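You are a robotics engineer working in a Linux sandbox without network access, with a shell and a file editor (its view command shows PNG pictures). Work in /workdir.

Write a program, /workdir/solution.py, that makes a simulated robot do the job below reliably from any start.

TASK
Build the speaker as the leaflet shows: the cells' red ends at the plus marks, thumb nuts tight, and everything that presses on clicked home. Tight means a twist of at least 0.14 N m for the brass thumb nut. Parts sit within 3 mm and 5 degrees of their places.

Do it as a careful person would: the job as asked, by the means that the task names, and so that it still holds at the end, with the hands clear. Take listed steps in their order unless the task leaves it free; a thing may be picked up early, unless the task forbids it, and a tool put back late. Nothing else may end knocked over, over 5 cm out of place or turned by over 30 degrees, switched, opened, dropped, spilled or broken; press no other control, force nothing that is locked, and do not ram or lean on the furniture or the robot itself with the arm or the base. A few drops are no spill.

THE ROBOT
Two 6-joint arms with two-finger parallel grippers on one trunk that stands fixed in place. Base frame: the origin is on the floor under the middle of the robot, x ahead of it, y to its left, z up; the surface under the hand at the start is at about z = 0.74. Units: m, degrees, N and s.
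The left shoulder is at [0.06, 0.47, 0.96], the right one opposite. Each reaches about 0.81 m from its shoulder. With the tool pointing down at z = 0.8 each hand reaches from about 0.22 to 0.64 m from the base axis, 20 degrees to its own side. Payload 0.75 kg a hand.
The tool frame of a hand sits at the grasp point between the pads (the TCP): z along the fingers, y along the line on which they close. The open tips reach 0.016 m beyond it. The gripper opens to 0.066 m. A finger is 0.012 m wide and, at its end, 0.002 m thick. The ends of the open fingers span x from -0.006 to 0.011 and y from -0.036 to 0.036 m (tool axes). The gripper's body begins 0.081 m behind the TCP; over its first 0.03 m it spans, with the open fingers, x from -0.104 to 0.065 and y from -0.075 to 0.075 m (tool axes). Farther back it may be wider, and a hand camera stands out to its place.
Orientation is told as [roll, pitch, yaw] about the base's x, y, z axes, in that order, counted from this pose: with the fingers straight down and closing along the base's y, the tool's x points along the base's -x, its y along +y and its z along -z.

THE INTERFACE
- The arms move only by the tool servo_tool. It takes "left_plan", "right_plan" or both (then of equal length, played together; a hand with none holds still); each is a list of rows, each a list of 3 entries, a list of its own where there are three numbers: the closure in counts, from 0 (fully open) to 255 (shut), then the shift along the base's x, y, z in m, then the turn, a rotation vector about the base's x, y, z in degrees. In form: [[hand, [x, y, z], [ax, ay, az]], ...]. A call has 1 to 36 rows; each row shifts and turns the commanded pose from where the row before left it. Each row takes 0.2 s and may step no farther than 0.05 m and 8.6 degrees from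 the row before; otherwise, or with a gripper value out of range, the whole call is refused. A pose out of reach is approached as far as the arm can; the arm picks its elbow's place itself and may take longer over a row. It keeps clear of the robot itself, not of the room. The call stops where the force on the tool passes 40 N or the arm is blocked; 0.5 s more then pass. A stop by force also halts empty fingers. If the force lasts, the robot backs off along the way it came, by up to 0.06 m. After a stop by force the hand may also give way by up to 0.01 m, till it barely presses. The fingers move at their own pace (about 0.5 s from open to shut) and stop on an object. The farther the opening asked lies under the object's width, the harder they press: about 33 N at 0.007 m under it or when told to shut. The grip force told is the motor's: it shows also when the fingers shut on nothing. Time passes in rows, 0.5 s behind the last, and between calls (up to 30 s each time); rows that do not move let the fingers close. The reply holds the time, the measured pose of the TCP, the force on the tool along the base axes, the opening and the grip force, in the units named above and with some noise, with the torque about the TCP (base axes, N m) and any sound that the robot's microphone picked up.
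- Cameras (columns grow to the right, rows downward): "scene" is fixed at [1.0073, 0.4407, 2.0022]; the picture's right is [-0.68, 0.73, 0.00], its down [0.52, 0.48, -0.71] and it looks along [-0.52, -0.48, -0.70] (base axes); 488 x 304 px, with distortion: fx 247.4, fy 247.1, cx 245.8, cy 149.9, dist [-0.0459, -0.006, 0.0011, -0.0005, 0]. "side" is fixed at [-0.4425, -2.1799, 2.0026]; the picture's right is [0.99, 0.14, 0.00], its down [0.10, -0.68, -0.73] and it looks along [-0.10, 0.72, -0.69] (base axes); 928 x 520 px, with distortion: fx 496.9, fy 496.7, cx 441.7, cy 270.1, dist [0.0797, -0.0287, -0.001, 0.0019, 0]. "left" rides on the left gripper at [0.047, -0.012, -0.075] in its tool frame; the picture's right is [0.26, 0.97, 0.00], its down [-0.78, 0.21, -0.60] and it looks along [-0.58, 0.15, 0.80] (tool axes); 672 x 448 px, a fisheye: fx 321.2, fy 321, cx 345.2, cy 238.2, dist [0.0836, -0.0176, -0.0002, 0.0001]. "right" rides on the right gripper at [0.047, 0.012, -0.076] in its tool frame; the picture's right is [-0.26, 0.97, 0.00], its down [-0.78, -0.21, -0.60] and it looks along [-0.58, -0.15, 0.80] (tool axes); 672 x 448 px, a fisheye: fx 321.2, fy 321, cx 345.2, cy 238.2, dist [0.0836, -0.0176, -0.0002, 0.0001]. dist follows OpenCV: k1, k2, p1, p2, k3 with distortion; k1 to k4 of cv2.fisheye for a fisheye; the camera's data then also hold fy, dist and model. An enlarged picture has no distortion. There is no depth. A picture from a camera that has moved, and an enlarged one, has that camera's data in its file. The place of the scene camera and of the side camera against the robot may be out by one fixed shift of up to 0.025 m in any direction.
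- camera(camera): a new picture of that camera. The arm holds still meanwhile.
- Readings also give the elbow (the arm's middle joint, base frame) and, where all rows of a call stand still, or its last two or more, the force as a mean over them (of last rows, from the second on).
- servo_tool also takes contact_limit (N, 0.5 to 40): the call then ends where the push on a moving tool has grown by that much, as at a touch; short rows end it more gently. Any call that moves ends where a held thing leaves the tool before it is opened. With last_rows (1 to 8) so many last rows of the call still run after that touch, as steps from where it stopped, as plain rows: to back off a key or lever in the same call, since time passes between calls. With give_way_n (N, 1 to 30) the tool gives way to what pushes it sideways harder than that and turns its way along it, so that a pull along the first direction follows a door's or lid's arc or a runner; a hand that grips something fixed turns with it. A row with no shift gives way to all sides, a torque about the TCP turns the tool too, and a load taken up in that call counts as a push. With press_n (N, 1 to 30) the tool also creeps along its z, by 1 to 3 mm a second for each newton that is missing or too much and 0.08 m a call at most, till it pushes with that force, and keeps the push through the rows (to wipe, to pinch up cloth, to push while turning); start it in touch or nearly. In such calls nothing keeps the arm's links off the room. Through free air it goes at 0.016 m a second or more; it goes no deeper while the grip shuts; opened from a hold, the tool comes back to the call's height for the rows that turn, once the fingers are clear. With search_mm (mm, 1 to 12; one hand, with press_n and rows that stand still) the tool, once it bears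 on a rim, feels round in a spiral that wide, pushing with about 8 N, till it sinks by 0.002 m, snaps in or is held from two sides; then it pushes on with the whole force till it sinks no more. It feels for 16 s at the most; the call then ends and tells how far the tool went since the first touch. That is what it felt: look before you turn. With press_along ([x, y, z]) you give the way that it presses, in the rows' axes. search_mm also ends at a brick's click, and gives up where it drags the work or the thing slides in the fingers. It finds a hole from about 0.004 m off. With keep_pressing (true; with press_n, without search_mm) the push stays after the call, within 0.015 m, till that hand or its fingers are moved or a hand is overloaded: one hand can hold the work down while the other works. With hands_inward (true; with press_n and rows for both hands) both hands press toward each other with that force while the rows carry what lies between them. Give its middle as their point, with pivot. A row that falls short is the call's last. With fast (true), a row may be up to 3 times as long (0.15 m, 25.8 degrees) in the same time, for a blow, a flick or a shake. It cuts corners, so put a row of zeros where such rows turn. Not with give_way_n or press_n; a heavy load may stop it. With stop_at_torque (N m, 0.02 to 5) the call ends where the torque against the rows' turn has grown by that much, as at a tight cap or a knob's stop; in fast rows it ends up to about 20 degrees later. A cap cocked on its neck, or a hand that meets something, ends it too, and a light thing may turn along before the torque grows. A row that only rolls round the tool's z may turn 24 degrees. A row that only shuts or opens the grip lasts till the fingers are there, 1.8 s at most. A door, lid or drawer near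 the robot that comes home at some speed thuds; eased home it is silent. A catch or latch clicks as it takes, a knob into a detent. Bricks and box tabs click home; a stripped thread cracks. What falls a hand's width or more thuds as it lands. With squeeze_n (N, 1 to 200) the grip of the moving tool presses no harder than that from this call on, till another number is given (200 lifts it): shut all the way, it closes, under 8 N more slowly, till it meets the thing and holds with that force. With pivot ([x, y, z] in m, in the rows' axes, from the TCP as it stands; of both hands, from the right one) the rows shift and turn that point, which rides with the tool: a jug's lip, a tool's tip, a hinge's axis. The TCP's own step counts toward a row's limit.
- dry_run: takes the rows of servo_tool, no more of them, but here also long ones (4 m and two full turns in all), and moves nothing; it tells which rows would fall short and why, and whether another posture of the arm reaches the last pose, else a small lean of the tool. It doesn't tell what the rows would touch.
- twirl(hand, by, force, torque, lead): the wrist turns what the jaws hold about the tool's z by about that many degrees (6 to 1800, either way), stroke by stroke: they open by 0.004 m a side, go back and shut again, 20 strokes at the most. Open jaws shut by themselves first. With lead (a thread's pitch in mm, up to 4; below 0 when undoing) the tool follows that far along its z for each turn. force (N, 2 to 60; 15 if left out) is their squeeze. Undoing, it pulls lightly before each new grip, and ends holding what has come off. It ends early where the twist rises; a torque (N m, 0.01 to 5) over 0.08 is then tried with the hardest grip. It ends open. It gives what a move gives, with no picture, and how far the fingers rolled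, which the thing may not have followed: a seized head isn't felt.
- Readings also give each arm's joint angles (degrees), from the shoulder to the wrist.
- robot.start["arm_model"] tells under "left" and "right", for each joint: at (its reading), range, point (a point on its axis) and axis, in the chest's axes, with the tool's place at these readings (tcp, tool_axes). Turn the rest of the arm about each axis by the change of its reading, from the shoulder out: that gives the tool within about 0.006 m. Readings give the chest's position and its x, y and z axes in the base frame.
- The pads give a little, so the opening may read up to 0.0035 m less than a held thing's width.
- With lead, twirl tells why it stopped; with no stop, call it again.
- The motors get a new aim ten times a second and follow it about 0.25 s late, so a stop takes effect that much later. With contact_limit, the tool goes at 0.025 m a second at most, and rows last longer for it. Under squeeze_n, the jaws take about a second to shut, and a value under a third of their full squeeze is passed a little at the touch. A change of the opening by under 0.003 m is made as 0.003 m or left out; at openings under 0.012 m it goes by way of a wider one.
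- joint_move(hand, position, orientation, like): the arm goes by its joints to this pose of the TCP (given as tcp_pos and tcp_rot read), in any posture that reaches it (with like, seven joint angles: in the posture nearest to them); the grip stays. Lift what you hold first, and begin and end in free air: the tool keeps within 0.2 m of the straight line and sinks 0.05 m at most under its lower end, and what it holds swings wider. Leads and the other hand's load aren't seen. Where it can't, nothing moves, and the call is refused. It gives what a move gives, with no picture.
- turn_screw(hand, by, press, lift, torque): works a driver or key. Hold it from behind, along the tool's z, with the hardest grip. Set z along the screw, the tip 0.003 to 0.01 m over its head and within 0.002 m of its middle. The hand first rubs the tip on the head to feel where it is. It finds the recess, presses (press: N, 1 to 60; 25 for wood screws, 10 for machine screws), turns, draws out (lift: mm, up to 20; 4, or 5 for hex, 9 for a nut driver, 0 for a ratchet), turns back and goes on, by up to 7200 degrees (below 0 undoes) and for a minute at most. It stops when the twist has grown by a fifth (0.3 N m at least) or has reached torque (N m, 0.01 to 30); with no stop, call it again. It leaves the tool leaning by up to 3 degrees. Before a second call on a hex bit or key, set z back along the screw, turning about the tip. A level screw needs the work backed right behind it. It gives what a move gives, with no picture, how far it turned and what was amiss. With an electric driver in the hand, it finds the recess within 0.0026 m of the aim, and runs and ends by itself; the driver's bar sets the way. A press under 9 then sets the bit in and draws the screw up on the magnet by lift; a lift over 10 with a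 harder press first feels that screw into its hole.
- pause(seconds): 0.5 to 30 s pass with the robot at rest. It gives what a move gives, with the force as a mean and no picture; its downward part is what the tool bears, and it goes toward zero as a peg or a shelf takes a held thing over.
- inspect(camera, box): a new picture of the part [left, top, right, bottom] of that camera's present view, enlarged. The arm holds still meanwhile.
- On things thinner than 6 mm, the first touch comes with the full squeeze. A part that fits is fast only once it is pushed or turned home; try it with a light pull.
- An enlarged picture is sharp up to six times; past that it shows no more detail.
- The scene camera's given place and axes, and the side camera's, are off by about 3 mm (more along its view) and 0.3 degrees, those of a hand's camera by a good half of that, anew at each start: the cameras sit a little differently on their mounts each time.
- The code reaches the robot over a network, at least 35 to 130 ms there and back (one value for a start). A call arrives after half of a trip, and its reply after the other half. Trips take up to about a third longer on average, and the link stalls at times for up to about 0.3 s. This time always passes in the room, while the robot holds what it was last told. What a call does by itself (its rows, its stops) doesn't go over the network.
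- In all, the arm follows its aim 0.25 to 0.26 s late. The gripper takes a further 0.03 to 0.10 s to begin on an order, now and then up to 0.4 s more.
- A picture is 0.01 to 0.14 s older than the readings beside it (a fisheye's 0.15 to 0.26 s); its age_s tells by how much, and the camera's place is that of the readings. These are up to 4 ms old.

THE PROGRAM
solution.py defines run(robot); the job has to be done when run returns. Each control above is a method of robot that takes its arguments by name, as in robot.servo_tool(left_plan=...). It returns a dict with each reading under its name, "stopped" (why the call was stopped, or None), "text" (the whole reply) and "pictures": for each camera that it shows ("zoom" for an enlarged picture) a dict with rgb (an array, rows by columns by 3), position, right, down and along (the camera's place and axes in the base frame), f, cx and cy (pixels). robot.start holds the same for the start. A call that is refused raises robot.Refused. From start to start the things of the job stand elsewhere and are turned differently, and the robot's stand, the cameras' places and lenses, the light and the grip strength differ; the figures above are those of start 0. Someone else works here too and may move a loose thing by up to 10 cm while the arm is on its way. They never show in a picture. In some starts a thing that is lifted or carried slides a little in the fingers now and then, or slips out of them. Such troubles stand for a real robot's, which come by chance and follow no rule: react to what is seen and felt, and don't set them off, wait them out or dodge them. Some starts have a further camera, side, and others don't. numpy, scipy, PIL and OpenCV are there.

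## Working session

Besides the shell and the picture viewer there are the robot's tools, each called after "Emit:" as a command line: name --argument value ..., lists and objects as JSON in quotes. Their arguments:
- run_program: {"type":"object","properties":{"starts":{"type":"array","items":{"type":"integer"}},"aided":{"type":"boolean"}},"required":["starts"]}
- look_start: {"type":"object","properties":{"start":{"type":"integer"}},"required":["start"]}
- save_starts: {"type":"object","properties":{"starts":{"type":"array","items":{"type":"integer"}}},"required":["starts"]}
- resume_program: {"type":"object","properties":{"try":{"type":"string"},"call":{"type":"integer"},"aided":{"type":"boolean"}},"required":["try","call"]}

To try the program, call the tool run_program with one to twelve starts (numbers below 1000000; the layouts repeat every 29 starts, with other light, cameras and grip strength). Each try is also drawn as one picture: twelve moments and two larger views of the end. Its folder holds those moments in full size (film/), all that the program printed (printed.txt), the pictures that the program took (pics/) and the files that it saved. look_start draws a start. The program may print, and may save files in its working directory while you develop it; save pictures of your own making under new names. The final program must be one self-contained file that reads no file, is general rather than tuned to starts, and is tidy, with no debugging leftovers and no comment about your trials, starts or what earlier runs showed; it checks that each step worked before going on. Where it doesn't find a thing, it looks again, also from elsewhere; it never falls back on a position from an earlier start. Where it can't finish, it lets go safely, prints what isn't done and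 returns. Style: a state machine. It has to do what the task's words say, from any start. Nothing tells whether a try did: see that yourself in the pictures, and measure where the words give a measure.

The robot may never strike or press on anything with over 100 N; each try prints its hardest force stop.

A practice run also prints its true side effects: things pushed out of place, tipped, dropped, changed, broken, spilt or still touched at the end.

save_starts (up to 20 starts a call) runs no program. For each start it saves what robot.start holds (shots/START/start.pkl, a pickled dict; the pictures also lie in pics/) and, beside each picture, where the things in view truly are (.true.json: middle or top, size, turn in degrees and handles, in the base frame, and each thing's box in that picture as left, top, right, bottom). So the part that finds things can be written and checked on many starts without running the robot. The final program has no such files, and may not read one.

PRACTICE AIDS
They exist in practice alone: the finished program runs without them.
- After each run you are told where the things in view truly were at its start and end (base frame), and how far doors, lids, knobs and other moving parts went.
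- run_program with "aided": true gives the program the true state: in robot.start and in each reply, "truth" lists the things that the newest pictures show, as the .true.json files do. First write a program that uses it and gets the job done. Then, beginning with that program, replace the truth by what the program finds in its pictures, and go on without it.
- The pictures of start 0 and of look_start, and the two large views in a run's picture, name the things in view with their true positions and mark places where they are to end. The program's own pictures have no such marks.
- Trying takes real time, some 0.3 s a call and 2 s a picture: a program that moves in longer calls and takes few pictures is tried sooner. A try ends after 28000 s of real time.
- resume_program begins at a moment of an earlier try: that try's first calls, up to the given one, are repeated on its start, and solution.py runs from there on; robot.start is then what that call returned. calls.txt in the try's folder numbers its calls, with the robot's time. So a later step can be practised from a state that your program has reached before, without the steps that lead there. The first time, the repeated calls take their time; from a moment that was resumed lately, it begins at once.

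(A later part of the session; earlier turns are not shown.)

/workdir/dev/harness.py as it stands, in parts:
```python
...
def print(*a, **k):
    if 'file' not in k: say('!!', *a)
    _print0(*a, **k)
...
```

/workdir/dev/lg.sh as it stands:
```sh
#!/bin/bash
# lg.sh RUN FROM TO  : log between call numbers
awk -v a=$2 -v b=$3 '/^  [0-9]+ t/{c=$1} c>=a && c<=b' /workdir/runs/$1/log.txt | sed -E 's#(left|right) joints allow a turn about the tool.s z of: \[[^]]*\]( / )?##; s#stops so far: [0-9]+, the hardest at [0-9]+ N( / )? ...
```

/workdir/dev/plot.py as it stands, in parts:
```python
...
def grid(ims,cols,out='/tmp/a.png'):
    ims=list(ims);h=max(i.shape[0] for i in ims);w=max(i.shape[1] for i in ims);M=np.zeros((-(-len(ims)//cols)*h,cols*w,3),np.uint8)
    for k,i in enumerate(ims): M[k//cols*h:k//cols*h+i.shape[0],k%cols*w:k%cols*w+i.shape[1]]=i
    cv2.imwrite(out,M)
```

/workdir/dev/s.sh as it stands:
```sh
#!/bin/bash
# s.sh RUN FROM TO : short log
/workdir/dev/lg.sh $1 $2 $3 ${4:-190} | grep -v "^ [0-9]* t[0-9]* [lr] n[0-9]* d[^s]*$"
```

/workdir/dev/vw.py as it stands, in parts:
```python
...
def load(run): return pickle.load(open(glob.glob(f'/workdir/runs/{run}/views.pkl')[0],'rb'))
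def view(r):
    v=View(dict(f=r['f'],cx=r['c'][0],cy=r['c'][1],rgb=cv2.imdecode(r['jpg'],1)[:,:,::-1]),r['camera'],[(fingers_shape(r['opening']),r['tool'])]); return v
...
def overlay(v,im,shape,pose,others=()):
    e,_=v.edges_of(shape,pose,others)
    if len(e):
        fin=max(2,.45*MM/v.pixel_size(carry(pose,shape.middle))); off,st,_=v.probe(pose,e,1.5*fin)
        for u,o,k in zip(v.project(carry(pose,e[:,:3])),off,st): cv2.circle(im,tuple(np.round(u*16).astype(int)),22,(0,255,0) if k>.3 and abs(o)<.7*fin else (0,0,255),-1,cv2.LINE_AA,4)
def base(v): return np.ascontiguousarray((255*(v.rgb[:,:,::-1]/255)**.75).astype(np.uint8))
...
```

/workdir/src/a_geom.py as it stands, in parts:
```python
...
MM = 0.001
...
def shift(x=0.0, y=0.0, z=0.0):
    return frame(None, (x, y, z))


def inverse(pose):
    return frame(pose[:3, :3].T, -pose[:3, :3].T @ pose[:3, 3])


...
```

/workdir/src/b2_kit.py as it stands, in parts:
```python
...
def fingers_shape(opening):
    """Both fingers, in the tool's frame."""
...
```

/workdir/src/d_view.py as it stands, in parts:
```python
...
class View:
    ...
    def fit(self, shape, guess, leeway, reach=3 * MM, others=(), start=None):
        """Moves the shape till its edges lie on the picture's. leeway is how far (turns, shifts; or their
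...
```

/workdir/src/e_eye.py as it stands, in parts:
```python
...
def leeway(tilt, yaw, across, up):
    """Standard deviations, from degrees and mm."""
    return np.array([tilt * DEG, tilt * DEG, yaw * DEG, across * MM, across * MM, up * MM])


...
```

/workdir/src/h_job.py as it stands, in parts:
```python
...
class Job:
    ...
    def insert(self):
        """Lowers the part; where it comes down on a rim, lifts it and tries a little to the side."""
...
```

```bash
cd /workdir && python3 dev/vw.py 030_start1 "[52,53,59]" 440 3 && cp /tmp/a.png /tmp/b.png && python3 dev/vw.py 030_start7 "[34,36]" 440 3 && python3 -c "
import cv2,numpy as np
a=cv2.imread('/tmp/b.png');b=cv2.imread('/tmp/a.png');w=max(a.shape[1],b.shape[1])
p=lambda x:np.pad(x,((0,0),(0,w-x.shape[1]),(0,0)))
cv2.imwrite('/tmp/a.png',np.vstack([p(a),p(b)]))"; grep "stock\|cal " runs/030_start1/log.txt | cut -c1-210 | head -40; grep "cal " runs/030_start7/log.txt | cut -c1-210 | tail -3
```

```text
   cal left [ 0.    0.11 -0.3  -0.47 -0.81 -0.05  0.13 -0.21 -0.03] [-0.01 -0.01  0.  ] mount [-0.72 -1.05 -0.47] ['(605.9 314.9 758.0 | 0.0 0.0 -94.5)']
   cal left [ 0.    0.1  -0.28 -0.57 -0.88 -0.13  0.03 -0.07 -0.06] [-0.03  0.03 -0.01] mount [-0.72 -1.05 -0.47] ['(606.3 316.0 758.0 | 0.0 0.0 -94.5)']
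   cal left [ 0.   -0.05 -0.09 -0.7  -1.11 -0.07  0.08  0.07 -0.08] [-0.01  0.05 -0.  ] mount [-0.72 -1.05 -0.47] ['(606.8 316.5 758.0 | 0.0 0.0 -94.5)']
   cal left [ 0.    0.71  0.08 -0.72 -1.08  0.33 -1.   -1.37 -0.47] [-0.02  0.07 -0.01] mount [-0.72 -1.05 -0.47] ['(608.1 316.3 758.0 | 0.0 0.0 -94.1)', '(523.1 -4.7 740.0 | 0.0 0.0 5.4)']
   cal left [ 0.    0.88  0.2  -0.73 -1.15  0.5  -1.45 -1.32 -0.48] [-0.03  0.09 -0.02] mount [-0.72 -1.05 -0.47] ['(607.9 316.5 758.0 | 0.0 0.0 -93.9)', '(523.2 -4.4 740.0 | 0.0 0.0 5.5)']
   cal left [ 0.    0.77  0.02 -0.71 -1.13  0.49 -1.09 -1.26 -0.73] [-0.02  0.09 -0.02] mount [-0.72 -1.05 -0.47] ['(608.4 316.1 758.0 | 0.0 0.0 -93.9)', '(523.4 -5.0 740.0 | 0.0 0.0 5.5)']
   cal right [ 0.   -0.26  0.76 -1.08  2.18 -0.07 -0.26  0.43  0.06] [ 0.02  0.03 -0.  ] mount [-0.58  1.85  0.92] ['(520.7 -251.6 744.0 | 0.0 0.0 0.0)']
   cal right [ 0.   -0.11  0.38 -1.89  2.36 -0.03  0.1   0.11  0.07] [ 0.09 -0.12  0.  ] mount [-0.58  1.85  0.92] ['(525.3 -257.0 744.0 | 0.0 0.0 0.0)']
   cal right [ 0.   -0.35 -0.08 -2.97  1.3  -0.54  0.79  0.66  0.22] [0.07 0.02 0.02] mount [-0.58  1.85  0.92] ['(536.3 -260.6 744.0 | 0.0 0.0 0.8)']
   cal right [ 0.    0.22 -0.13 -2.99  1.35 -1.26  0.14 -0.44 -0.16] [ 0.05 -0.01 -0.  ] mount [-0.58  1.85  0.92] ['(538.0 -260.0 744.0 | 0.0 0.0 1.5)', '(519.5 -18.3 740.0 | 0.0 0.0 4.2)']
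   cal right [ 0.    0.19 -0.32 -2.91  1.31 -1.51  0.4  -0.39 -0.22] [ 0.04  0.02 -0.01] mount [-0.58  1.85  0.92] ['(538.7 -259.1 744.0 | 0.0 0.0 1.8)', '(519.7 -17.0 740.0 | 0.0 0.0 4.5)']
   cal right [ 0.    0.35 -0.33 -3.12  1.11 -0.91 -0.08  0.19 -0.94] [0.08 0.03 0.02] mount [-0.58  1.85  0.92] ['(539.7 -260.1 744.0 | 0.0 0.0 1.2)', '(521.3 -17.7 740.0 | 0.0 0.0 3.8)']
   cal left [ 0.91  0.77  0.02 -0.71 -1.13  0.49 -1.09 -1.26 -0.73] [-0.02  0.09 -0.02] mount [-0.72 -1.05 -0.47] ['(605.9 307.4 758.0 | 0.0 0.0 -94.8)', '(515.8 -12.3 740.0 | 0.0 0.0 4.6)']
   cal right [ 0.69  0.36 -0.33 -3.12  1.11 -0.93 -0.07  0.13 -0.72] [0.08 0.03 0.02] mount [-0.58  1.85  0.92] ['(537.2 -254.3 744.0 | 0.0 0.0 1.9)', '(515.8 -12.1 740.0 | 0.0 0.0 4.5)']
  stock front panel 1.00 (605.9 307.4 758.0 | 0.0 0.0 -94.8)
  stock grille 1.00 (537.2 -254.6 743.6 | -0.0 0.0 0.0)
  stock grille 0.93 (543.3 -374.0 744.0 | 0.0 0.0 -0.0)
  stock driver 0.62 (622.1 -250.4 743.5 | -0.0 0.0 -0.0)
  stock driver 0.72 (630.7 -371.6 744.3 | -0.0 -0.0 -0.0)
STATE take_stock call 40 step -1 None right t63 real71
  stock front panel 1.00 (605.9 307.4 758.0 | 0.0 0.0 -94.8)
  stock grille 1.00 (537.2 -254.6 743.6 | -0.0 0.0 0.0)
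  stock grille 0.96 (542.4 -373.4 743.3 | -0.0 -0.0 0.0)
  stock tweeter 0.91 (476.5 -387.2 740.8 | -0.0 0.0 -0.0)
  stock volume knob 0.76 (473.6 -317.1 742.6 | 0.0 0.0 0.0)
  stock green cap 0.78 (422.0 -374.7 743.2 | 0.1 0.0 -0.0)
  stock orange cap 0.66 (420.1 -319.9 744.1 | 0.0 -0.0 0.0)
  stock driver 0.86 (628.2 -369.6 742.7 | 0.0 -0.1 -0.0)
  stock tweeter 0.97 (430.4 -229.7 740.5 | 0.0 0.1 0.0)
  stock white cap 0.87 (381.9 -200.1 743.7 | 0.1 0.0 0.0)
  stock driver 0.84 (623.9 -251.3 742.5 | -0.1 0.2 -0.0)
  stock cell 0.74 (474.5 252.0 752.3 | 0.0 0.0 -94.6)
  stock cell 0.81 (522.3 248.8 752.4 | -0.0 -0.1 85.2)
  stock amplifier board 0.85 (432.6 375.5 755.8 | 0.2 -0.9 -130.0)
  stock thumb nut 0.91 (415.9 296.2 741.3 | 0.0 0.1 -0.0)
  stock thumb nut 0.96 (411.1 238.3 741.8 | 0.0 0.1 0.0)
   cal right [ 0.69  0.36 -0.27 -3.13  1.13 -0.91 -0.12  0.09 -0.91] [0.08 0.04 0.02] mount [-0.58  1.85  0.92] ['(515.7 -12.4 740.0 | 0.0 0.0 4.5)', '(386.5 -4.9 740.0 | 0.0 0.0 -94.9)']
   cal right [ 0.69  0.33 -0.24 -3.1   1.11 -1.12 -0.07  0.06 -0.68] [0.05 0.04 0.02] mount [-0.58  1.85  0.92] ['(515.4 -12.3 740.0 | 0.0 0.0 4.7)', '(385.9 -4.8 740.0 | 0.0 0.0 -94.7)']
   cal right [ 0.69  0.36 -0.24 -3.12  1.12 -1.07  0.01 -0.33 -0.13] [0.05 0.03 0.03] mount [-0.58  1.85  0.92] ['(515.8 -12.1 740.0 | 0.0 0.0 4.7)', '(386.3 -4.5 740.0 | 0.0 0.0 -94.7)']
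   cal left [ 0.91  0.55 -0.25 -0.68 -0.97  0.51 -0.31 -1.79 -0.44] [-0.01  0.08 -0.02] mount [-0.72 -1.05 -0.47] ['(516.3 -13.2 740.0 | 0.0 0.0 4.7)', '(386.7 -4.0 740.0 | 0.0 0.0 -94.7)']
   cal left [ 0.41 -1.45  0.4   1.67 -2.34 -0.31 -0.08  1.57 -0.64] [0.37 0.58 0.09] mount [-3.82  0.34  4.43] ['(394.3 -53.9 740.0 | 0.0 0.0 162.4)', '(294.9 -24.2 740.0 | 0.0 0.0 -92.8)']
   cal right [-1.64  0.02  0.82  2.54  0.82 -0.32 -1.01 -0.5  -0.12] [-0.09  0.11 -0.  ] mount [-0.22 -0.1   0.06] ['(394.8 -50.3 740.0 | 0.0 0.0 162.1)', '(295.2 -21.1 740.0 | 0.0 0.0 -93.3)']
   cal left [ 0.37 -1.45  0.41  1.67 -2.34 -0.32 -0.08  1.55 -0.59] [0.37 0.58 0.09] mount [-3.82  0.34  4.43] ['(394.6 -53.7 740.0 | 0.0 0.0 162.5)', '(295.2 -24.1 740.0 | 0.0 0.0 -92.8)']
```

View /tmp/a.png

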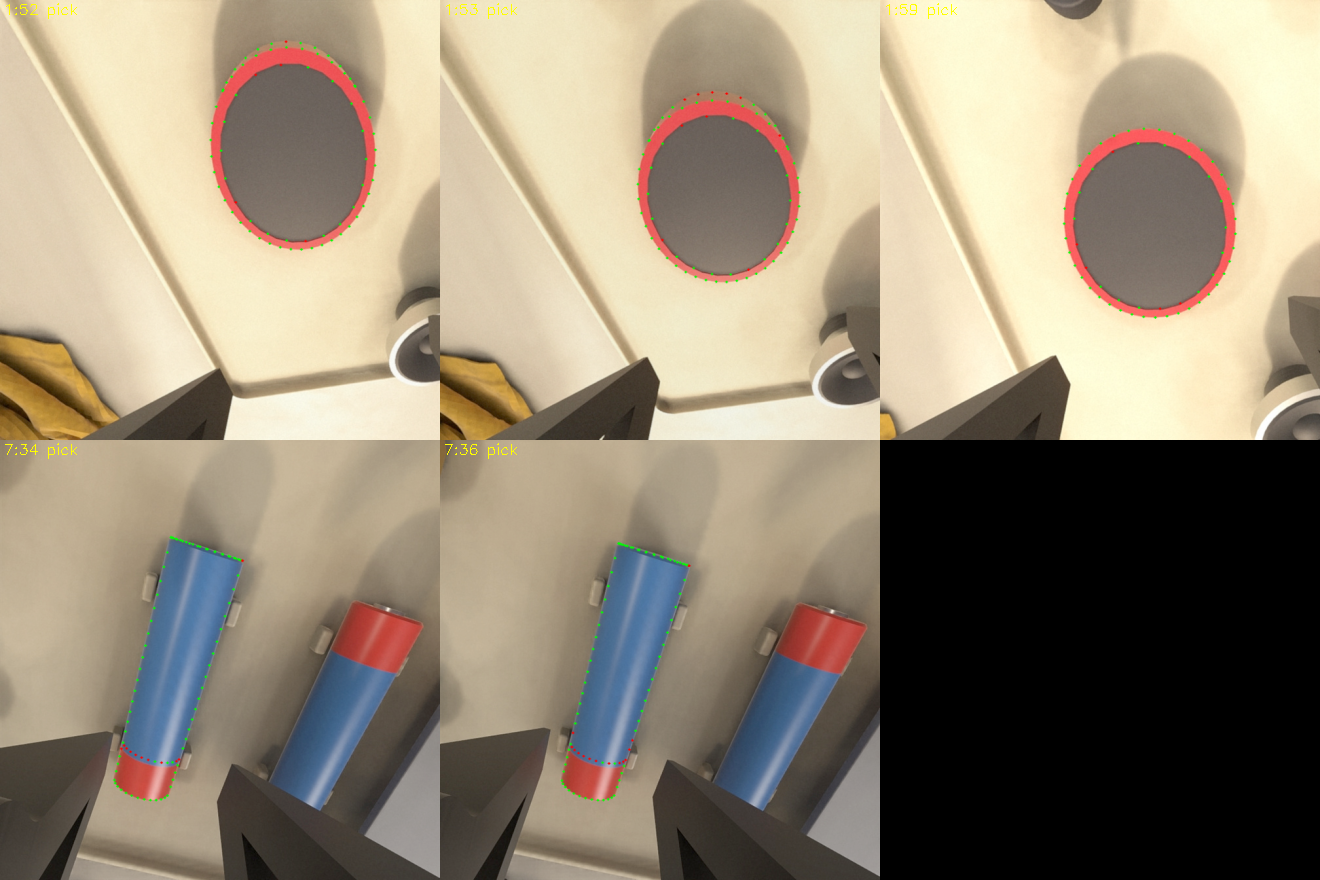

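```bash
cd /workdir && sed -n 455,483p runs/030_start1/log.txt | grep -v "servo" | cut -c1-150; for r in runs/029_* runs/030_*; do echo -n "$r "; for s in left right; do grep -m1 "cal $s" $r/log.txt | sed -E 's/.*mount (\[[^]]*\]).*/\1/' | tr '\n' ' '; done; echo; done; python3 dev/vw.py 030_start7,030_start1 "[0,1]" 330 4
```

```text
 plan right lean 17 spot None
STATE pick call 242 step 8 driver right t349 real383
 view 50 right call 246 (655.0 -365.5 838.0 | 16.4 2.8 9.1)
   pin driver s0.10 a0.16 sh1.00 t0.33 (635.6 -373.1 744.3 | 0.1 -0.1 10.0) d[ 0.    0.08  0.    7.42 -3.46  1.6 ]
STATE search call 246 step 8 driver right t355 real389
 view 51 right call 248 (618.5 -386.1 942.3 | 8.4 4.9 35.5)
   spot driver s1.00 (544.8 -376.7 750.3 | 0.1 -0.0 -0.0) 
   spot driver s0.83 (539.1 -272.0 750.7 | 0.0 -0.1 -0.0) 
   spot driver s0.84 (621.1 -248.2 741.1 | 0.1 0.1 0.0) 
   spot driver s0.66 (624.4 -307.4 743.7 | -0.0 0.0 -0.0) 
 shell (384.5 -1.8 738.9 | -0.4 -0.1 -95.1) edge 0.3194093777535188 trays ['(511.3 315.4 740.0 | 0.0 0.0 -4.8)', '(520.2 -315.3 740.0 | 0.0 0.0 2.9)']
  stock grille 1.00 (537.2 -254.6 743.6 | -0.0 0.0 0.0)
  stock tweeter 0.91 (476.5 -387.2 740.8 | -0.0 0.0 -0.0)
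  stock volume knob 0.76 (473.6 -317.1 742.6 | 0.0 0.0 0.0)
  stock green cap 0.78 (422.0 -374.7 743.2 | 0.1 0.0 -0.0)
  stock orange cap 0.66 (420.1 -319.9 744.1 | 0.0 -0.0 0.0)
  stock tweeter 0.97 (430.4 -229.7 740.5 | 0.0 0.1 0.0)
  stock white cap 0.87 (381.9 -200.1 743.7 | 0.1 0.0 0.0)
  stock thumb nut 0.91 (415.9 296.2 741.3 | 0.0 0.1 -0.0)
  stock thumb nut 0.96 (411.1 238.3 741.8 | 0.0 0.1 0.0)
  stock driver 1.00 (544.8 -376.7 750.3 | 0.1 -0.0 -0.0)
  stock driver 0.84 (621.1 -248.2 741.1 | 0.1 0.1 0.0)
STATE choose call 248 step 8 driver right t357 real392
 plan right lean 17 spot None
STATE pick call 248 step 8 driver right t357 real392
runs/029_start0 [-3.19 -0.33  1.27] [3.5  0.3  0.13] 
runs/029_start1 [-0.72 -1.05 -0.47] [-0.58  1.85  0.92] 
runs/029_start11 [ 1.07 -0.36 -1.22] [ 1.66 -0.08 -4.99] 
runs/029_start13 [-0.68 -0.23  1.58] [ 0.32 -1.15  0.46] 
runs/029_start16 [ 0.93  1.4  -3.55] [ 2.31 -0.46 -1.99] 
runs/029_start2 [-1.67  0.27  2.05] [ 2.74 -1.99  0.7 ] 
runs/029_start22 [-0.58 -0.83 -0.65] [-1.64 -2.1   0.48] 
runs/029_start25 [-0.34  0.08 -1.16] [-2.97 -2.01  0.26] 
runs/029_start3 [ 1.28 -0.21 -3.22] [-2.71 -1.19  1.84] 
runs/029_start5 [0. 0. 0.] [ 0.62 -0.87  0.67] 
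runs/029_start6 [-0.69 -0.09  4.78] [ 0.06 -0.21  0.56] 
runs/029_start8 [0.97 1.   2.17] [-1.35  1.08  0.53] 
runs/030_start1 [-0.72 -1.05 -0.47] [-0.58  1.85  0.92] 
runs/030_start10 [-1.07  0.4   0.04] [ 1.2   2.44 -0.1 ] 
runs/030_start12 [ 1.28  1.46 -1.56] [-1.19 -0.35  1.53] 
runs/030_start14 [0.24 1.18 1.61] [ 0.03  2.63 -1.03] 
runs/030_start2 [-1.68  0.28  2.06] [ 2.74 -1.99  0.7 ] 
runs/030_start22 [-0.58 -0.84 -0.65] [-1.64 -2.1   0.48] 
runs/030_start3 [ 1.28 -0.21 -3.22] [-2.71 -1.19  1.84] 
runs/030_start4 [-1.16  2.85  2.37] [-0.27  0.92 -0.34] 
runs/030_start7 [-3.82  0.34  4.43] [-0.22 -0.1   0.06] 
runs/030_start9 [-2.82  0.47 -0.22] [ 0.15 -0.63 -1.28] 
```

View /tmp/a.png

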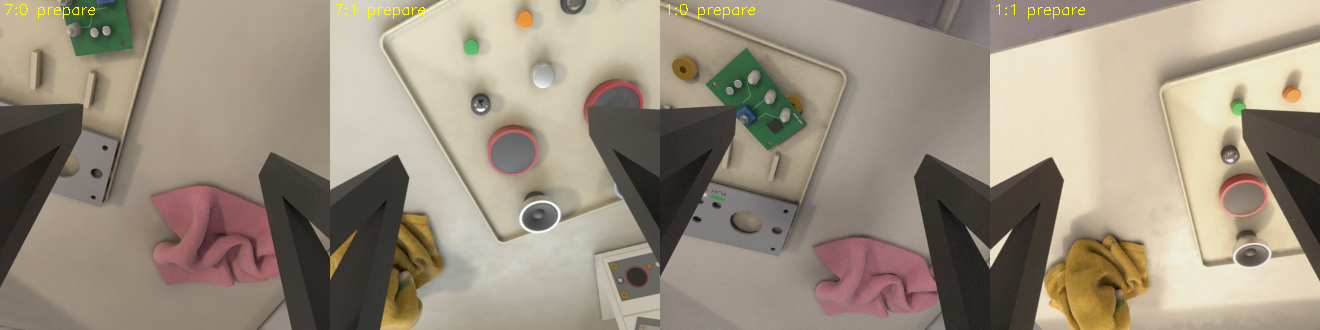

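```bash
cd /workdir && cat > /tmp/m.py <<'E'
import sys; sys.path.insert(0,'/workdir/dev')
from vw import *
ims=[]
for run,i in (('030_start7',0),('029_start5',0),('029_start6',0),('029_start11',1)):
    r=load(run)[i]; v=view(r); v.covers=[]; sh=fingers_shape(r['opening']); sh.blocks=[]
    tool=r['tool']
    for st in [(0,0,0),(2.4,0,-3.2),(-2.4,0,3.2),(3,0,2),(-3,0,-2),(0,3,0),(0,-3,0)]:
        s=v.fit(sh,tool,leeway(.02,.02,2.5,2.5),4*MM,start=tool@shift(*np.array(st)*MM))
        print(run,st,'%.2f'%s.agreement,-(inverse(tool)@s.pose)[:3,3]/MM, s.spread[3:]/MM)
    s=v.fit(sh,tool,leeway(.02,.02,2.5,2.5),4*MM)
    im=base(v); overlay(v,im,sh,s.pose); ims.append(im)
grid(ims,2)
E
python3 /tmp/m.py
```

```text
030_start7 (0, 0, 0) 1.00 [-1.59 -2.59 -1.32] [0.05 0.04 0.14]
030_start7 (2.4, 0, -3.2) 1.00 [-1.59 -2.59 -1.32] [0.05 0.04 0.14]
030_start7 (-2.4, 0, 3.2) 1.00 [-1.59 -2.59 -1.32] [0.05 0.04 0.14]
030_start7 (3, 0, 2) 1.00 [-1.59 -2.59 -1.32] [0.05 0.04 0.14]
030_start7 (-3, 0, -2) 0.55 [-0.66 -2.42 -1.07] [0.1  0.05 0.16]
030_start7 (0, 3, 0) 1.00 [-1.59 -2.59 -1.32] [0.05 0.04 0.14]
030_start7 (0, -3, 0) 0.43 [-0.16  2.06 -1.54] [0.13 0.08 0.34]
029_start5 (0, 0, 0) 0.63 [1.09 0.76 2.25] [0.06 0.05 0.2 ]
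029_start5 (2.4, 0, -3.2) 0.64 [1.08 0.77 2.26] [0.06 0.05 0.2 ]
029_start5 (-2.4, 0, 3.2) 1.00 [ 3.6  -1.75 -3.82] [0.06 0.05 0.16]
029_start5 (3, 0, 2) 0.63 [1.09 0.76 2.24] [0.06 0.04 0.2 ]
029_start5 (-3, 0, -2) 0.63 [1.09 0.76 2.24] [0.06 0.05 0.2 ]
029_start5 (0, 3, 0) 1.00 [ 3.6  -1.75 -3.81] [0.06 0.05 0.16]
029_start5 (0, -3, 0) 0.63 [1.09 0.76 2.23] [0.06 0.04 0.2 ]
029_start6 (0, 0, 0) 1.00 [-0.7  -0.09  4.78] [0.05 0.04 0.12]
029_start6 (2.4, 0, -3.2) 1.00 [-0.7  -0.09  4.79] [0.05 0.04 0.12]
029_start6 (-2.4, 0, 3.2) 1.00 [-0.69 -0.09  4.79] [0.05 0.04 0.12]
029_start6 (3, 0, 2) 0.56 [-1.98 -0.34 -2.94] [0.07 0.04 0.21]
029_start6 (-3, 0, -2) 1.00 [-0.7  -0.09  4.78] [0.05 0.04 0.12]
029_start6 (0, 3, 0) 0.63 [ 0.28 -1.13  2.64] [0.08 0.06 0.18]
029_start6 (0, -3, 0) 1.00 [-0.7  -0.09  4.78] [0.05 0.04 0.12]
029_start11 (0, 0, 0) 1.00 [ 1.66 -0.08 -4.99] [0.05 0.05 0.16]
029_start11 (2.4, 0, -3.2) 1.00 [ 1.66 -0.08 -4.98] [0.06 0.05 0.16]
029_start11 (-2.4, 0, 3.2) 1.00 [ 1.67 -0.08 -5.  ] [0.05 0.05 0.16]
029_start11 (3, 0, 2) 1.00 [ 1.67 -0.08 -5.  ] [0.05 0.05 0.16]
029_start11 (-3, 0, -2) 1.00 [ 1.67 -0.08 -5.  ] [0.05 0.05 0.16]
029_start11 (0, 3, 0) 0.59 [-1.03 -2.82  1.92] [0.06 0.04 0.2 ]
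029_start11 (0, -3, 0) 1.00 [ 1.67 -0.08 -4.99] [0.05 0.05 0.16]
```

View /tmp/a.png

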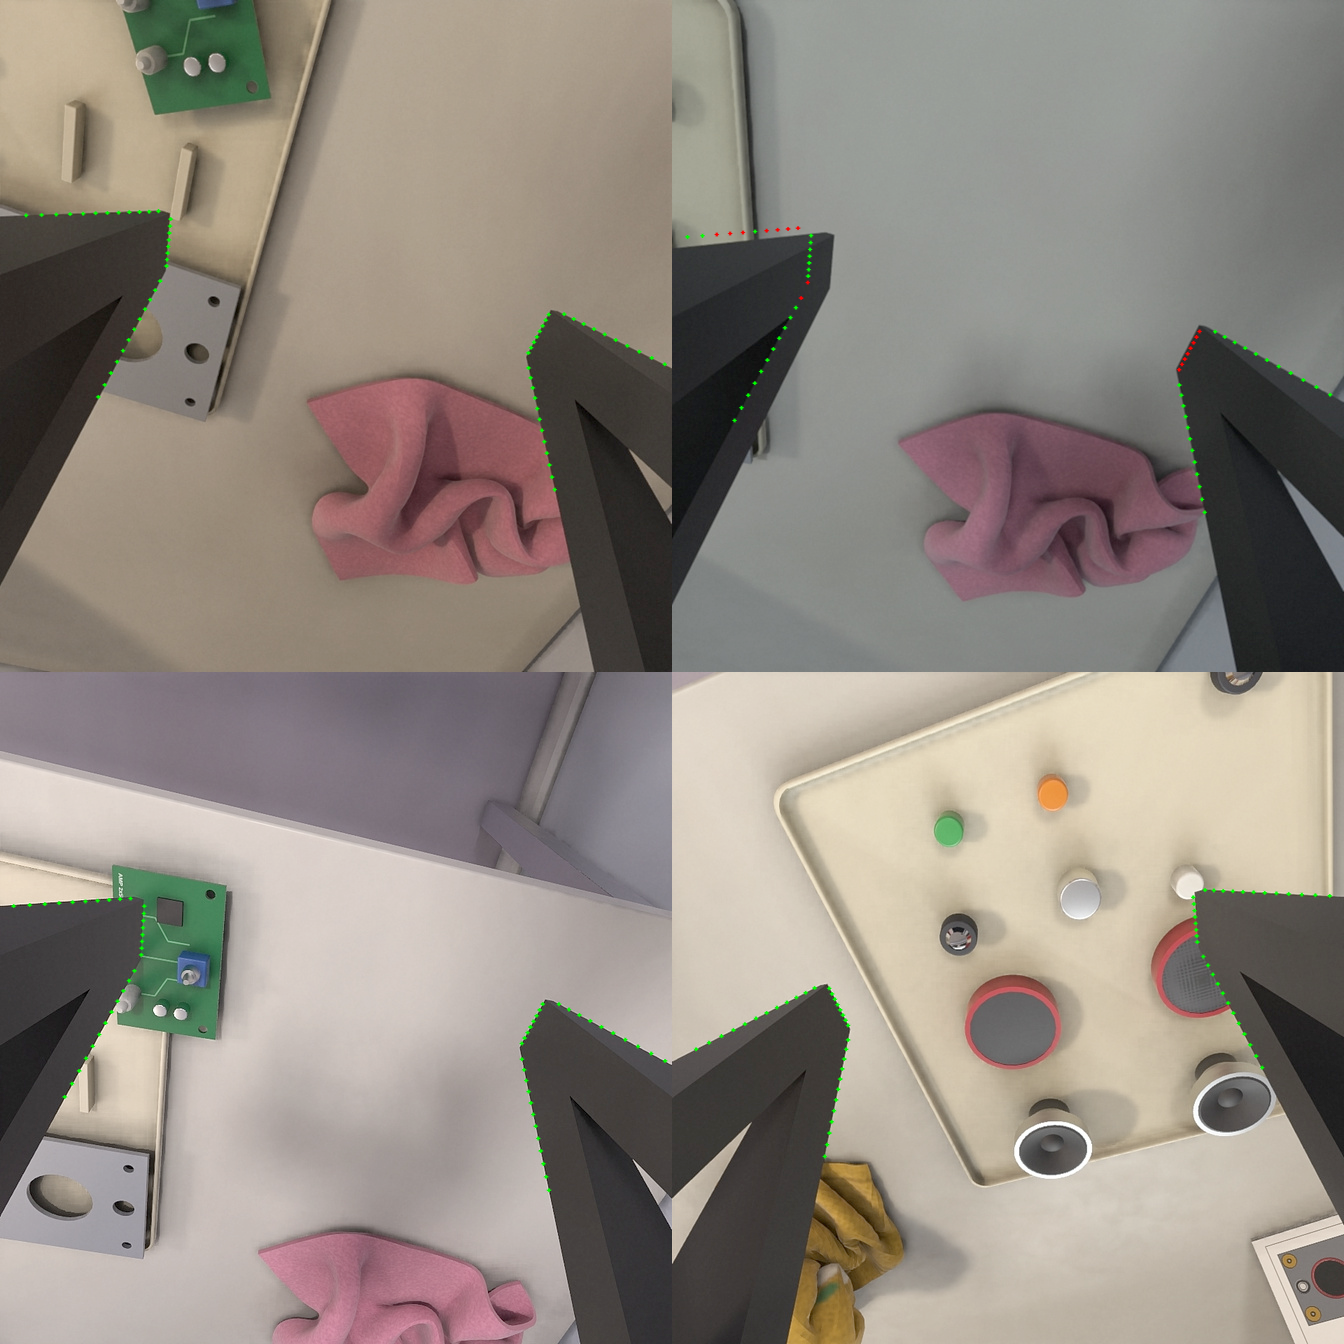

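```bash
cd /workdir && grep -n "STATE\|^!!\| plan\|spot driver\|pin driver\|heard\|stopped" runs/030_start10/log.txt | sed -n '/step 8 driver/,$p' | cut -c1-150 | head -48; grep -n "STATE\|^!!\| plan" runs/030_start14/log.txt | tail -12 | cut -c1-120;  grep -B12 -A3 "falls short" runs/030_start2/log.txt | cut -c1-170
```

```text
479:STATE pick call 263 step 8 driver right t367 real391
484:   pin driver s0.93 a0.93 sh1.00 t0.83 (610.5 -339.2 743.4 | -0.3 0.0 10.0) d[-0.04 -0.21 -0.   -0.93 -1.47  0.2 ]
497:!! pick: the fingers did not shut on the part
498:STATE recover call 279 step 8 driver right t385 real408
504:STATE choose call 283 step 8 driver right t393 real414
505: plan right lean 22 spot None
506:STATE pick call 283 step 8 driver right t393 real414
511:   pin driver s0.15 a0.23 sh1.00 t0.33 (605.5 -326.9 743.2 | -0.3 0.1 10.0) d[-0.08 -0.02 -0.   -4.99 12.27 -0.24]
512:STATE search call 287 step 8 driver right t400 real420
515:   spot driver s0.59 (530.2 -335.3 741.0 | 0.0 0.0 -0.0) 
516:   spot driver s0.88 (612.1 -218.6 742.7 | 0.0 0.1 -0.0) 
530:STATE choose call 289 step 8 driver right t403 real422
531: plan right lean 22 spot None
532:STATE pick call 289 step 8 driver right t403 real422
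537:   pin driver s0.94 a0.94 sh1.00 t1.00 (611.1 -219.2 743.4 | -0.1 0.2 20.0) d[-0.08 -0.19  0.   -1.01 -0.55  0.73]
548:STATE place call 303 step 8 driver right t418 real435
552:   pin driver s0.87 a0.87 sh0.95 t1.00 (411.3 90.3 816.7 | 0.1 -0.2 61.0) d[ 0.29 -0.27 -0.    0.3   0.37  0.32]
556:   pin driver s0.91 a0.91 sh0.95 t1.00 (402.0 71.5 794.5 | 0.6 -0.2 60.6) d[-0.05  0.09  0.   -0.1  -0.07  0.03]
558:STATE insert call 308 step 8 driver right t425 real442
579:STATE press call 326 step 8 driver right t442 real473
585:STATE check call 330 step 8 driver right t449 real494
588:   pin driver s0.89 a0.89 sh1.00 t0.83 (398.7 72.9 761.4 | -0.2 -0.3 -99.1) d[-0.09 -0.03 -0.   -0.67 -1.13  0.23]
590:STATE choose call 331 step 8 driver right t449 real495
591:STATE search call 331 step 9 driver right t449 real495
594:   spot driver s1.00 (527.8 -222.5 752.6 | 0.1 -0.2 -0.0) 
595:   spot driver s0.56 (527.6 -332.6 741.5 | 0.1 -0.1 0.0) 
598:   spot driver s0.65 (525.0 -224.1 740.4 | -0.1 0.0 0.0) 
599:   spot driver s1.00 (525.7 -333.4 751.6 | 0.0 0.2 0.0) 
612:STATE choose call 335 step 9 driver right t454 real501
613: plan right lean 0 spot None
614:STATE pick call 335 step 9 driver right t454 real501
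619:   pin driver s0.41 a0.41 sh1.00 t1.00 (519.4 -334.9 750.3 | 0.0 0.1 20.0) d[ 0.03 -0.04  0.   -6.36 -1.42 -1.3 ]
620:STATE search call 339 step 9 driver right t458 real505
623:   spot driver s0.62 (521.8 -337.0 741.5 | 0.0 0.0 0.0) 
624:   spot driver s0.64 (525.8 -227.5 740.4 | -0.1 0.1 -0.0) 
637:STATE choose call 341 step 9 driver right t461 real510
638: plan right lean 0 spot None
639:STATE pick call 341 step 9 driver right t461 real510
644:   pin driver s0.93 a0.93 sh1.00 t1.00 (521.2 -337.9 739.1 | -0.0 -0.0 20.0) d[ 0.02 -0.07  0.   -0.55 -0.83 -2.44]
652:!! pick: the fingers did not shut on the part
653:STATE recover call 352 step 9 driver right t474 real520
659:STATE choose call 356 step 9 driver right t480 real526
660:!! SKIPPED driver
661: plan right lean 22 spot None
662:STATE pick call 356 step 10 grille right t480 real526
677:STATE place call 369 step 10 grille right t496 real540
686:!! place: the seat of the grille does not show clearly
687:STATE recover call 374 step 10 grille right t503 real549
278: plan right lean 6 spot None
279:STATE pick call 125 step 1 cell right t202 real225
285:STATE search call 129 step 1 cell right t208 real231
314:STATE choose call 140 step 1 cell left t226 real249
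315:!! choose: no hand reaches both the cell and its place
316:STATE recover call 140 step 1 cell left t226 real249
322:STATE choose call 144 step 1 cell left t231 real253
323:!! choose: no hand reaches both the cell and its place
324:STATE recover call 144 step 1 cell left t231 real253
330:STATE choose call 148 step 1 cell left t235 real256
333:!! Not done: cell, amplifier board, front panel, thumb nut, thumb nut, thumb nut, thumb nut, driver, driver, grille,
334:!! calls 150 pics 46 sim 240 real 260
  68 t114 servo r n2 d[ 2.1 -1.  -5.6] -> p[320.8 -71.2 800.2] F[0.8 1.2 3.9] T[-0.24  0.18 -0.03] o20.5 g0 
  69 t114 servo r n2 d[ 0.2 -0.3 -6. ] -> p[322.3 -72.6 793.8] F[1.4 0.7 3.8] T[-0.26  0.1   0.1 ] o20.5 g0 
  70 t116 servo r n2 d[-0.5  1.  -6.7] -> p[320.7 -72.9 785.8] F[-1.6 -2.   3.6] T[-0.2   0.25 -0.06] o20.5 g0 
  71 t116 servo r n2 d[0.9 0.4 1.1] -> p[320.8 -72.9 785.7] F[-1.8 -2.9  2.6] T[-0.19  0.03  0.1 ] o20.5 g0 
  72 t117 servo r n2 d[-0.7  1.8  0. ] -> p[321.4 -71.7 785.7] F[-0.4 -1.2  3.3] T[-0.19  0.2  -0.06] o20.5 g0 
  73 t119 servo r n3 d[0. 0. 0.] -> p[320.7 -71.2 785.5] F[-3.2 -4.9  2.9] T[ 0.14  0.04 -0.15] o2.5 g33 
  74 t126 servo r n36 d[ 30.7 -25.8   7.2] -> p[349.3 -98.3 782.9] F[ 8.8 10.8 -6.4] T[-0.4  -0.06  0.08] o2.8 g33 
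  75 t128 servo r n5 d[-11.8  -6.   -0.1] -> p[ 338.5 -104.7  782.9] F[ 8.5 11.  -5.8] T[-0.4   0.01  0.06] o2.5 g32 
  76 t129 servo r n3 d[0. 0. 0.] -> p[ 337.4 -104.4  783.1] F[ 6.6  7.9 -5.4] T[ 0.07  0.07 -0.05] o19.5 g0 
  77 t131 servo r n4 d[ 0.9  1.3 47.2] -> p[ 338.4 -103.5  827.7] F[ 2.   0.3 -6. ] T[ 0.31 -0.11 -0.06] o19.5 g0 
  78 t136 servo r n25 d[-37.3  56.4 138.7] -> p[304.5 -43.8 978.1] F[ -6.6 -11.6  -4.3] T[ 0.29 -0.05 -0.08] o19.5 g0 
  79 t138 servo r n4 d[ -1.4  -3.4 -14.8] -> p[304.3 -46.8 953. ] F[ 8.7 12.2 -0.1] T[-0.15  0.22  0.01] o19.5 g0 
!! shift_shell: the right arm falls short of a pose
STATE recover call 79 step -1 None right t138 real160
  80 t139 servo r n3 d[0. 0. 0.] -> p[304.2 -46.9 953.1] F[ 7.6 11.7  0. ] T[-0.15  0.17  0.04] o19.5 g0 
  81 t140 servo r n2 d[ 0.9  0.  -4.3] -> p[304.5 -46.5 952.4] F[3.8 8.  0.1] T[-0.02 -0.07 -0.01] o19.5 g0 
```

```bash
cd /workdir && dev/lg.sh 030_start10 266 283 150;  dev/s.sh 030_start14 125 140 150 | head -24; python3 dev/vw.py 030_start10 "[i for i in range(48,56)]" 330 4
```

```text
 266 t373 r n5 d[3.4 -3.2 -36.1] -> p[642.9 -328.9 840.2] F[1.3 -0.3 3.3] T[0. 0.24 -0.01] o66.0 g0 
 view 51 right call 267 (638.6 -334.2 838.6 | 21.7 3.9 10.5)
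 pin driver s0.93 a0.93 sh1.00 t0.83 (610.5 -339.2 743.4 | -0.3 0.0 10.0) d[-0.04 -0.21 -0. -0.93 -1.47 0.2]
 268 t374 r n4 d[-27. -1.6 -20.3] -> p[613.9 -334.9 802.7] F[15. 5. -5.4] T[-0.13 0.24 0.01] o66.0 g0 
 269 t375 r n2 d[-1.3 0.7 1.2] -> p[612.3 -333.5 804.] F[11.9 2.9 -5.8] T[0. -0.24 0.04] o66.0 g0 
 270 t376 r n2 d[1.7 -2.8 -8.] -> p[612.1 -333.8 804.] F[-3.7 -1. -1.6] T[0.12 -0.15 0.03] o66.0 g0 
 271 t377 r n2 d[0.9 0.3 0.] -> p[612.1 -333.8 804.2] F[-8.5 -2.9 -0.8] T[0.1 -0.17 -0.02] o66.0 g0 
 272 t378 r n2 d[0.7 -0.2 0.] -> p[613.7 -333.5 805.] F[-3.6 -0.1 -0.3] T[-0.02 -0.05 0.01] o66.0 g0 
 273 t379 r n2 d[-0.2 -0. 3.7] -> p[613.2 -334.1 804.8] F[-6.1 -1.9 -1.4] T[-0.03 -0.13 0.07] o66.0 g0 
 274 t380 r n2 d[-3. -0.1 -12.5] -> p[615.7 -333.2 804.6] F[2.5 0.3 3.3] T[-0.02 0.19 -0.02] o66.0 g0 
 275 t381 r n2 d[-3. -1. -6.1] -> p[614.6 -334.3 802.3] F[-0.3 0. 6.2] T[0.18 -0.06 -0.1] o65.8 g0 
 276 t382 r n2 d[-0.2 1.4 -5.] -> p[613.1 -335.3 793.4] F[-0.3 -1.6 4.3] T[0.04 0.03 -0.06] o65.8 g0 
 277 t383 r n2 d[0.8 1.4 3.2] -> p[612.6 -335.1 792.4] F[6.7 0.4 1.6] T[-0.09 0.2 0.02] o65.8 g0 
 278 t384 r n2 d[1.6 1.1 -3.] -> p[612. -334.2 791.4] F[-6.1 -2.2 2.6] T[-0.04 0.07 0.04] o65.8 g0 
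 279 t385 r n3 d[0. 0. 0.] -> p[611.2 -331.6 790.] F[-12.2 -2.3 1.9] T[0.15 -0.16 -0.02] o0.0 g26 
!! pick: the fingers did not shut on the part
STATE recover call 279 step 8 driver right t385 real408
 280 t388 r n3 d[0. 0. 0.] -> p[612.1 -331.3 790.3] F[5.6 0.7 -0.5] T[-0.08 0.21 -0.04] o12.0 g0 
 281 t389 r n5 d[2.7 -1. 58.] -> p[610.2 -332.7 829.9] F[0. 0.6 -6.9] T[0.01 -0.24 0.01] o12.0 g0 
 282 t393 r n17 d[-220.5 326.4 119.2] -> p[396.4 -6.7 967.] F[-9.5 -14.8 -3.8] T[0.14 -0.15 -0.03] o12.0 g0 
 view 52 right call 283 (394.3 -12.7 965.9 | 5.8 9.0 59.0)
 pin front panel s0.90 a0.90 sh1.89 t1.00 (389.6 6.2 784.6 | -0.1 -0.6 -99.1) d[-0.05 0. -0.02 1.16 -0.79 1.48]
STATE choose call 283 step 8 driver right t393 real414
 plan right lean 22 spot None
STATE pick call 283 step 8 driver right t393 real414
 plan right lean 6 spot None
STATE pick call 125 step 1 cell right t202 real225
 view 38 right call 129 (617.3 -297.1 810.3 | 0.1 5.9 88.5)
 pin cell s0.11 a0.36 sh0.86 t0.00 (607.5 -301.2 751.7 | -0.0 -0.1 86.6) d[-0.01 0. -2.22 -11.72 5.67 -1.28]
STATE search call 129 step 1 cell right t208 real231
 view 39 right call 131 (614.7 -324.3 941.4 | 8.1 2.6 10.7)
 view 40 right call 133 (548.5 -397.9 951.2 | 0.3 -0.0 -24.8)
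 view 41 right call 135 (520.2 -163.2 947.7 | 4.7 1.5 10.9)
 view 42 right call 137 (409.2 -389.1 953.9 | 0.5 0.6 75.3)
 view 43 left call 140 (487.9 20.6 936.2 | 12.7 -14.6 -50.5)
 spot cell s0.70 (574.1 -152.9 753.4 | 0.1 0.1 -138.0) 
 shell (295.1 -11.5 740.6 | -0.1 0.1 -92.9) edge 0.22207346709200107 trays ['(420.9 279.9 740.0 | 0.0 0.0 0.3)', '(455.6 -387.1 740.0 | 0.0 0.0 -3.7)'
 stock front panel 1.00 (515.9 280.4 758.0 | 0.0 0.0 -89.7)
 stock grille 1.00 (479.4 -328.8 742.7 | -0.0 -0.0 0.0)
 stock tweeter 0.89 (404.5 -455.6 740.6 | -0.0 0.1 -0.0)
 stock tweeter 0.93 (353.2 -288.8 739.3 | 0.0 -0.1 -0.0)
 stock volume knob 0.72 (409.1 -385.0 743.1 | 0.0 0.0 0.0)
 stock green cap 0.78 (352.3 -437.2 742.7 | 0.0 0.1 0.0)
 stock white cap 0.89 (403.1 -290.9 744.0 | -0.0 -0.1 0.0)
 stock orange cap 0.81 (356.5 -382.5 743.4 | 0.0 -0.0 0.0)
 stock driver 0.92 (475.8 -440.1 751.2 | 0.1 0.1 0.0)
 stock driver 0.86 (566.2 -332.6 742.4 | 0.0 0.0 -0.0)
 stock amplifier board 0.79 (301.0 293.3 755.3 | -5.0 -0.4 -98.5)
 stock thumb nut 0.93 (327.6 364.1 742.6 | 0.0 0.0 0.0)
```

View /tmp/a.png

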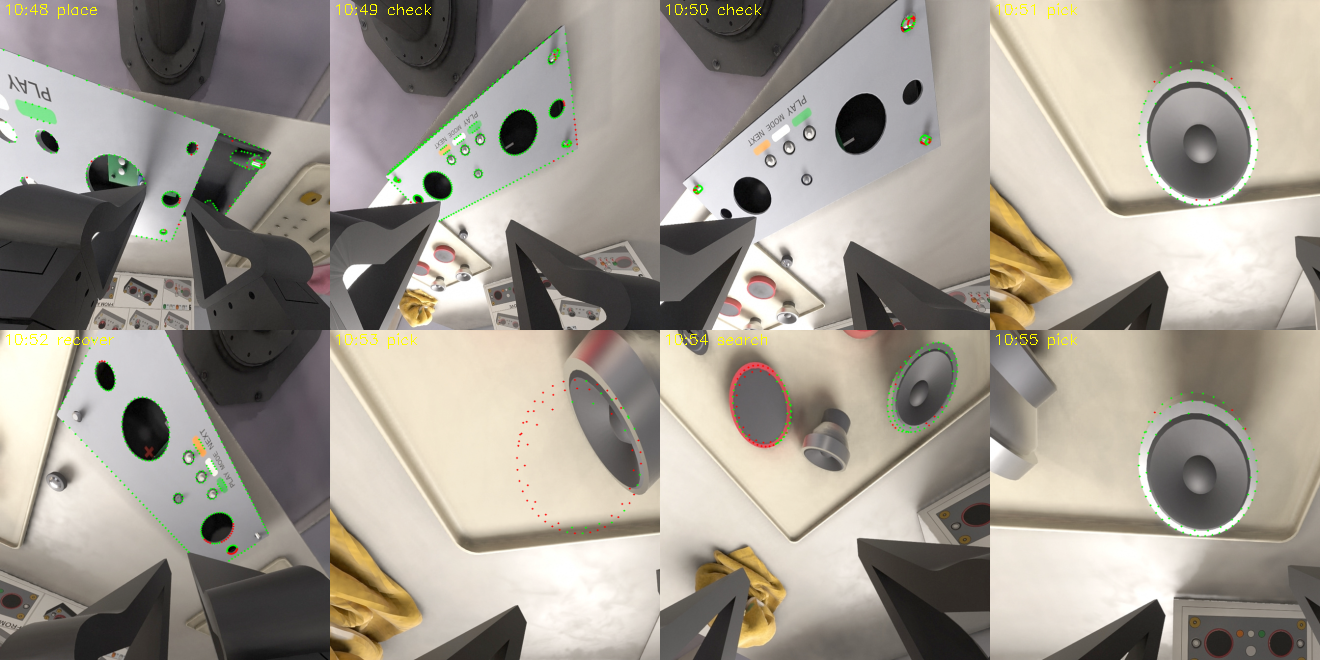

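```bash
cd /workdir && ls runs/030_start10/ | grep -v snap_ ; ls runs/030_start10/pics | tail -8; ls runs/030_start10/film; sed -n 262,282p runs/030_start10/calls.txt | cut -c1-200; grep -c . summ.txt; grep -o "tweeter[^;]*" summ.txt | head -5; head -c 900 summ.txt
```

```text
calls.txt
film
film.png
log.txt
pics
printed.txt
solution.py
views.pkl
427_zoom.json
427_zoom.png
430_zoom.json
430_zoom.png
432_zoom.json
432_zoom.png
436_zoom.json
436_zoom.png
00_0s.png
01_27s.png
02_54s.png
03_78s.png
04_107s.png
05_144s.png
06_182s.png
07_227s.png
08_289s.png
09_356s.png
10_445s.png
11_542s.png
262 366.1 s servo_tool
263 367.4 s servo_tool
264 368.5 s servo_tool
265 371.1 s servo_tool
266 372.6 s servo_tool
267 372.7 s inspect
268 374.2 s servo_tool
269 375.1 s servo_tool
270 376.1 s servo_tool
271 377.1 s servo_tool
272 378.0 s servo_tool
273 379.0 s servo_tool
274 379.9 s servo_tool
275 380.9 s servo_tool
276 381.8 s servo_tool
277 382.8 s servo_tool
278 383.7 s servo_tool
279 385.3 s servo_tool
280 387.9 s servo_tool
281 389.4 s servo_tool
282 393.4 s servo_tool
493
tweeter [0.468, -0.361, 0.755] [0.021, 0.021, 0.022] 117.0 0 [0.744, 0.765]
tweeter [0.485, -0.483, 0.755] [0.021, 0.021, 0.022] 88.0 0 [0.744, 0.765]
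tweeter [0.431, -0.224, 0.755] [0.021, 0.021, 0.022] -82.0 0 [0.744, 0.765]
tweeter [0.479, -0.383, 0.755] [0.021, 0.021, 0.022] 93.0 0 [0.744, 0.765]
tweeter [0.293, -0.317, 0.755] [0.021, 0.021, 0.022] -60.0 0 [0.744, 0.765]
start 0 4 scene [1.0073 0.4407 2.0022] (304, 488, 3) 247.4 L [0.4009, 0.5861, 0.9309] R [0.323, -0.3618, 1.0336] [0.0001, 0.0, 0.96] [0.06, 0.47, 0.0] 321.2
    0 amplifier board [0.421, 0.341, 0.765] [0.096, 0.06, 0.027] 20.0 0 [0.752, 0.779]
    0 brass thumb nut [0.425, 0.12, 0.75] [0.022, 0.022, 0.013] 82.0 0 [0.744, 0.757]
    0 brass thumb nut [0.433, 0.178, 0.75] [0.022, 0.022, 0.013] 82.0 0 [0.744, 0.757]
    0 brass thumb nut [0.441, 0.235, 0.75] [0.022, 0.022, 0.013] 82.0 0 [0.744, 0.757]
    0 brass thumb nut [0.449, 0.293, 0.75] [0.022, 0.022, 0.013] 82.0 0 [0.744, 0.757]
    0 lithium cell [0.489, 0.131, 0.753] [0.065, 0.018, 0.018] -98.0 0 [0.744, 0.762]
    0 lithium cell [0.537, 0.124, 0.753] [0.065, 0.018, 0.018] -98.0 0 [0.744, 0.762]
    0 round grille [0.552, -0.475, 0.752] [0.06, 0.058, 0.016] 88.0 0 [0.744, 0.76]
    0 round grille [0.556, -0.355, 0.752] [0.06, 0.05
```

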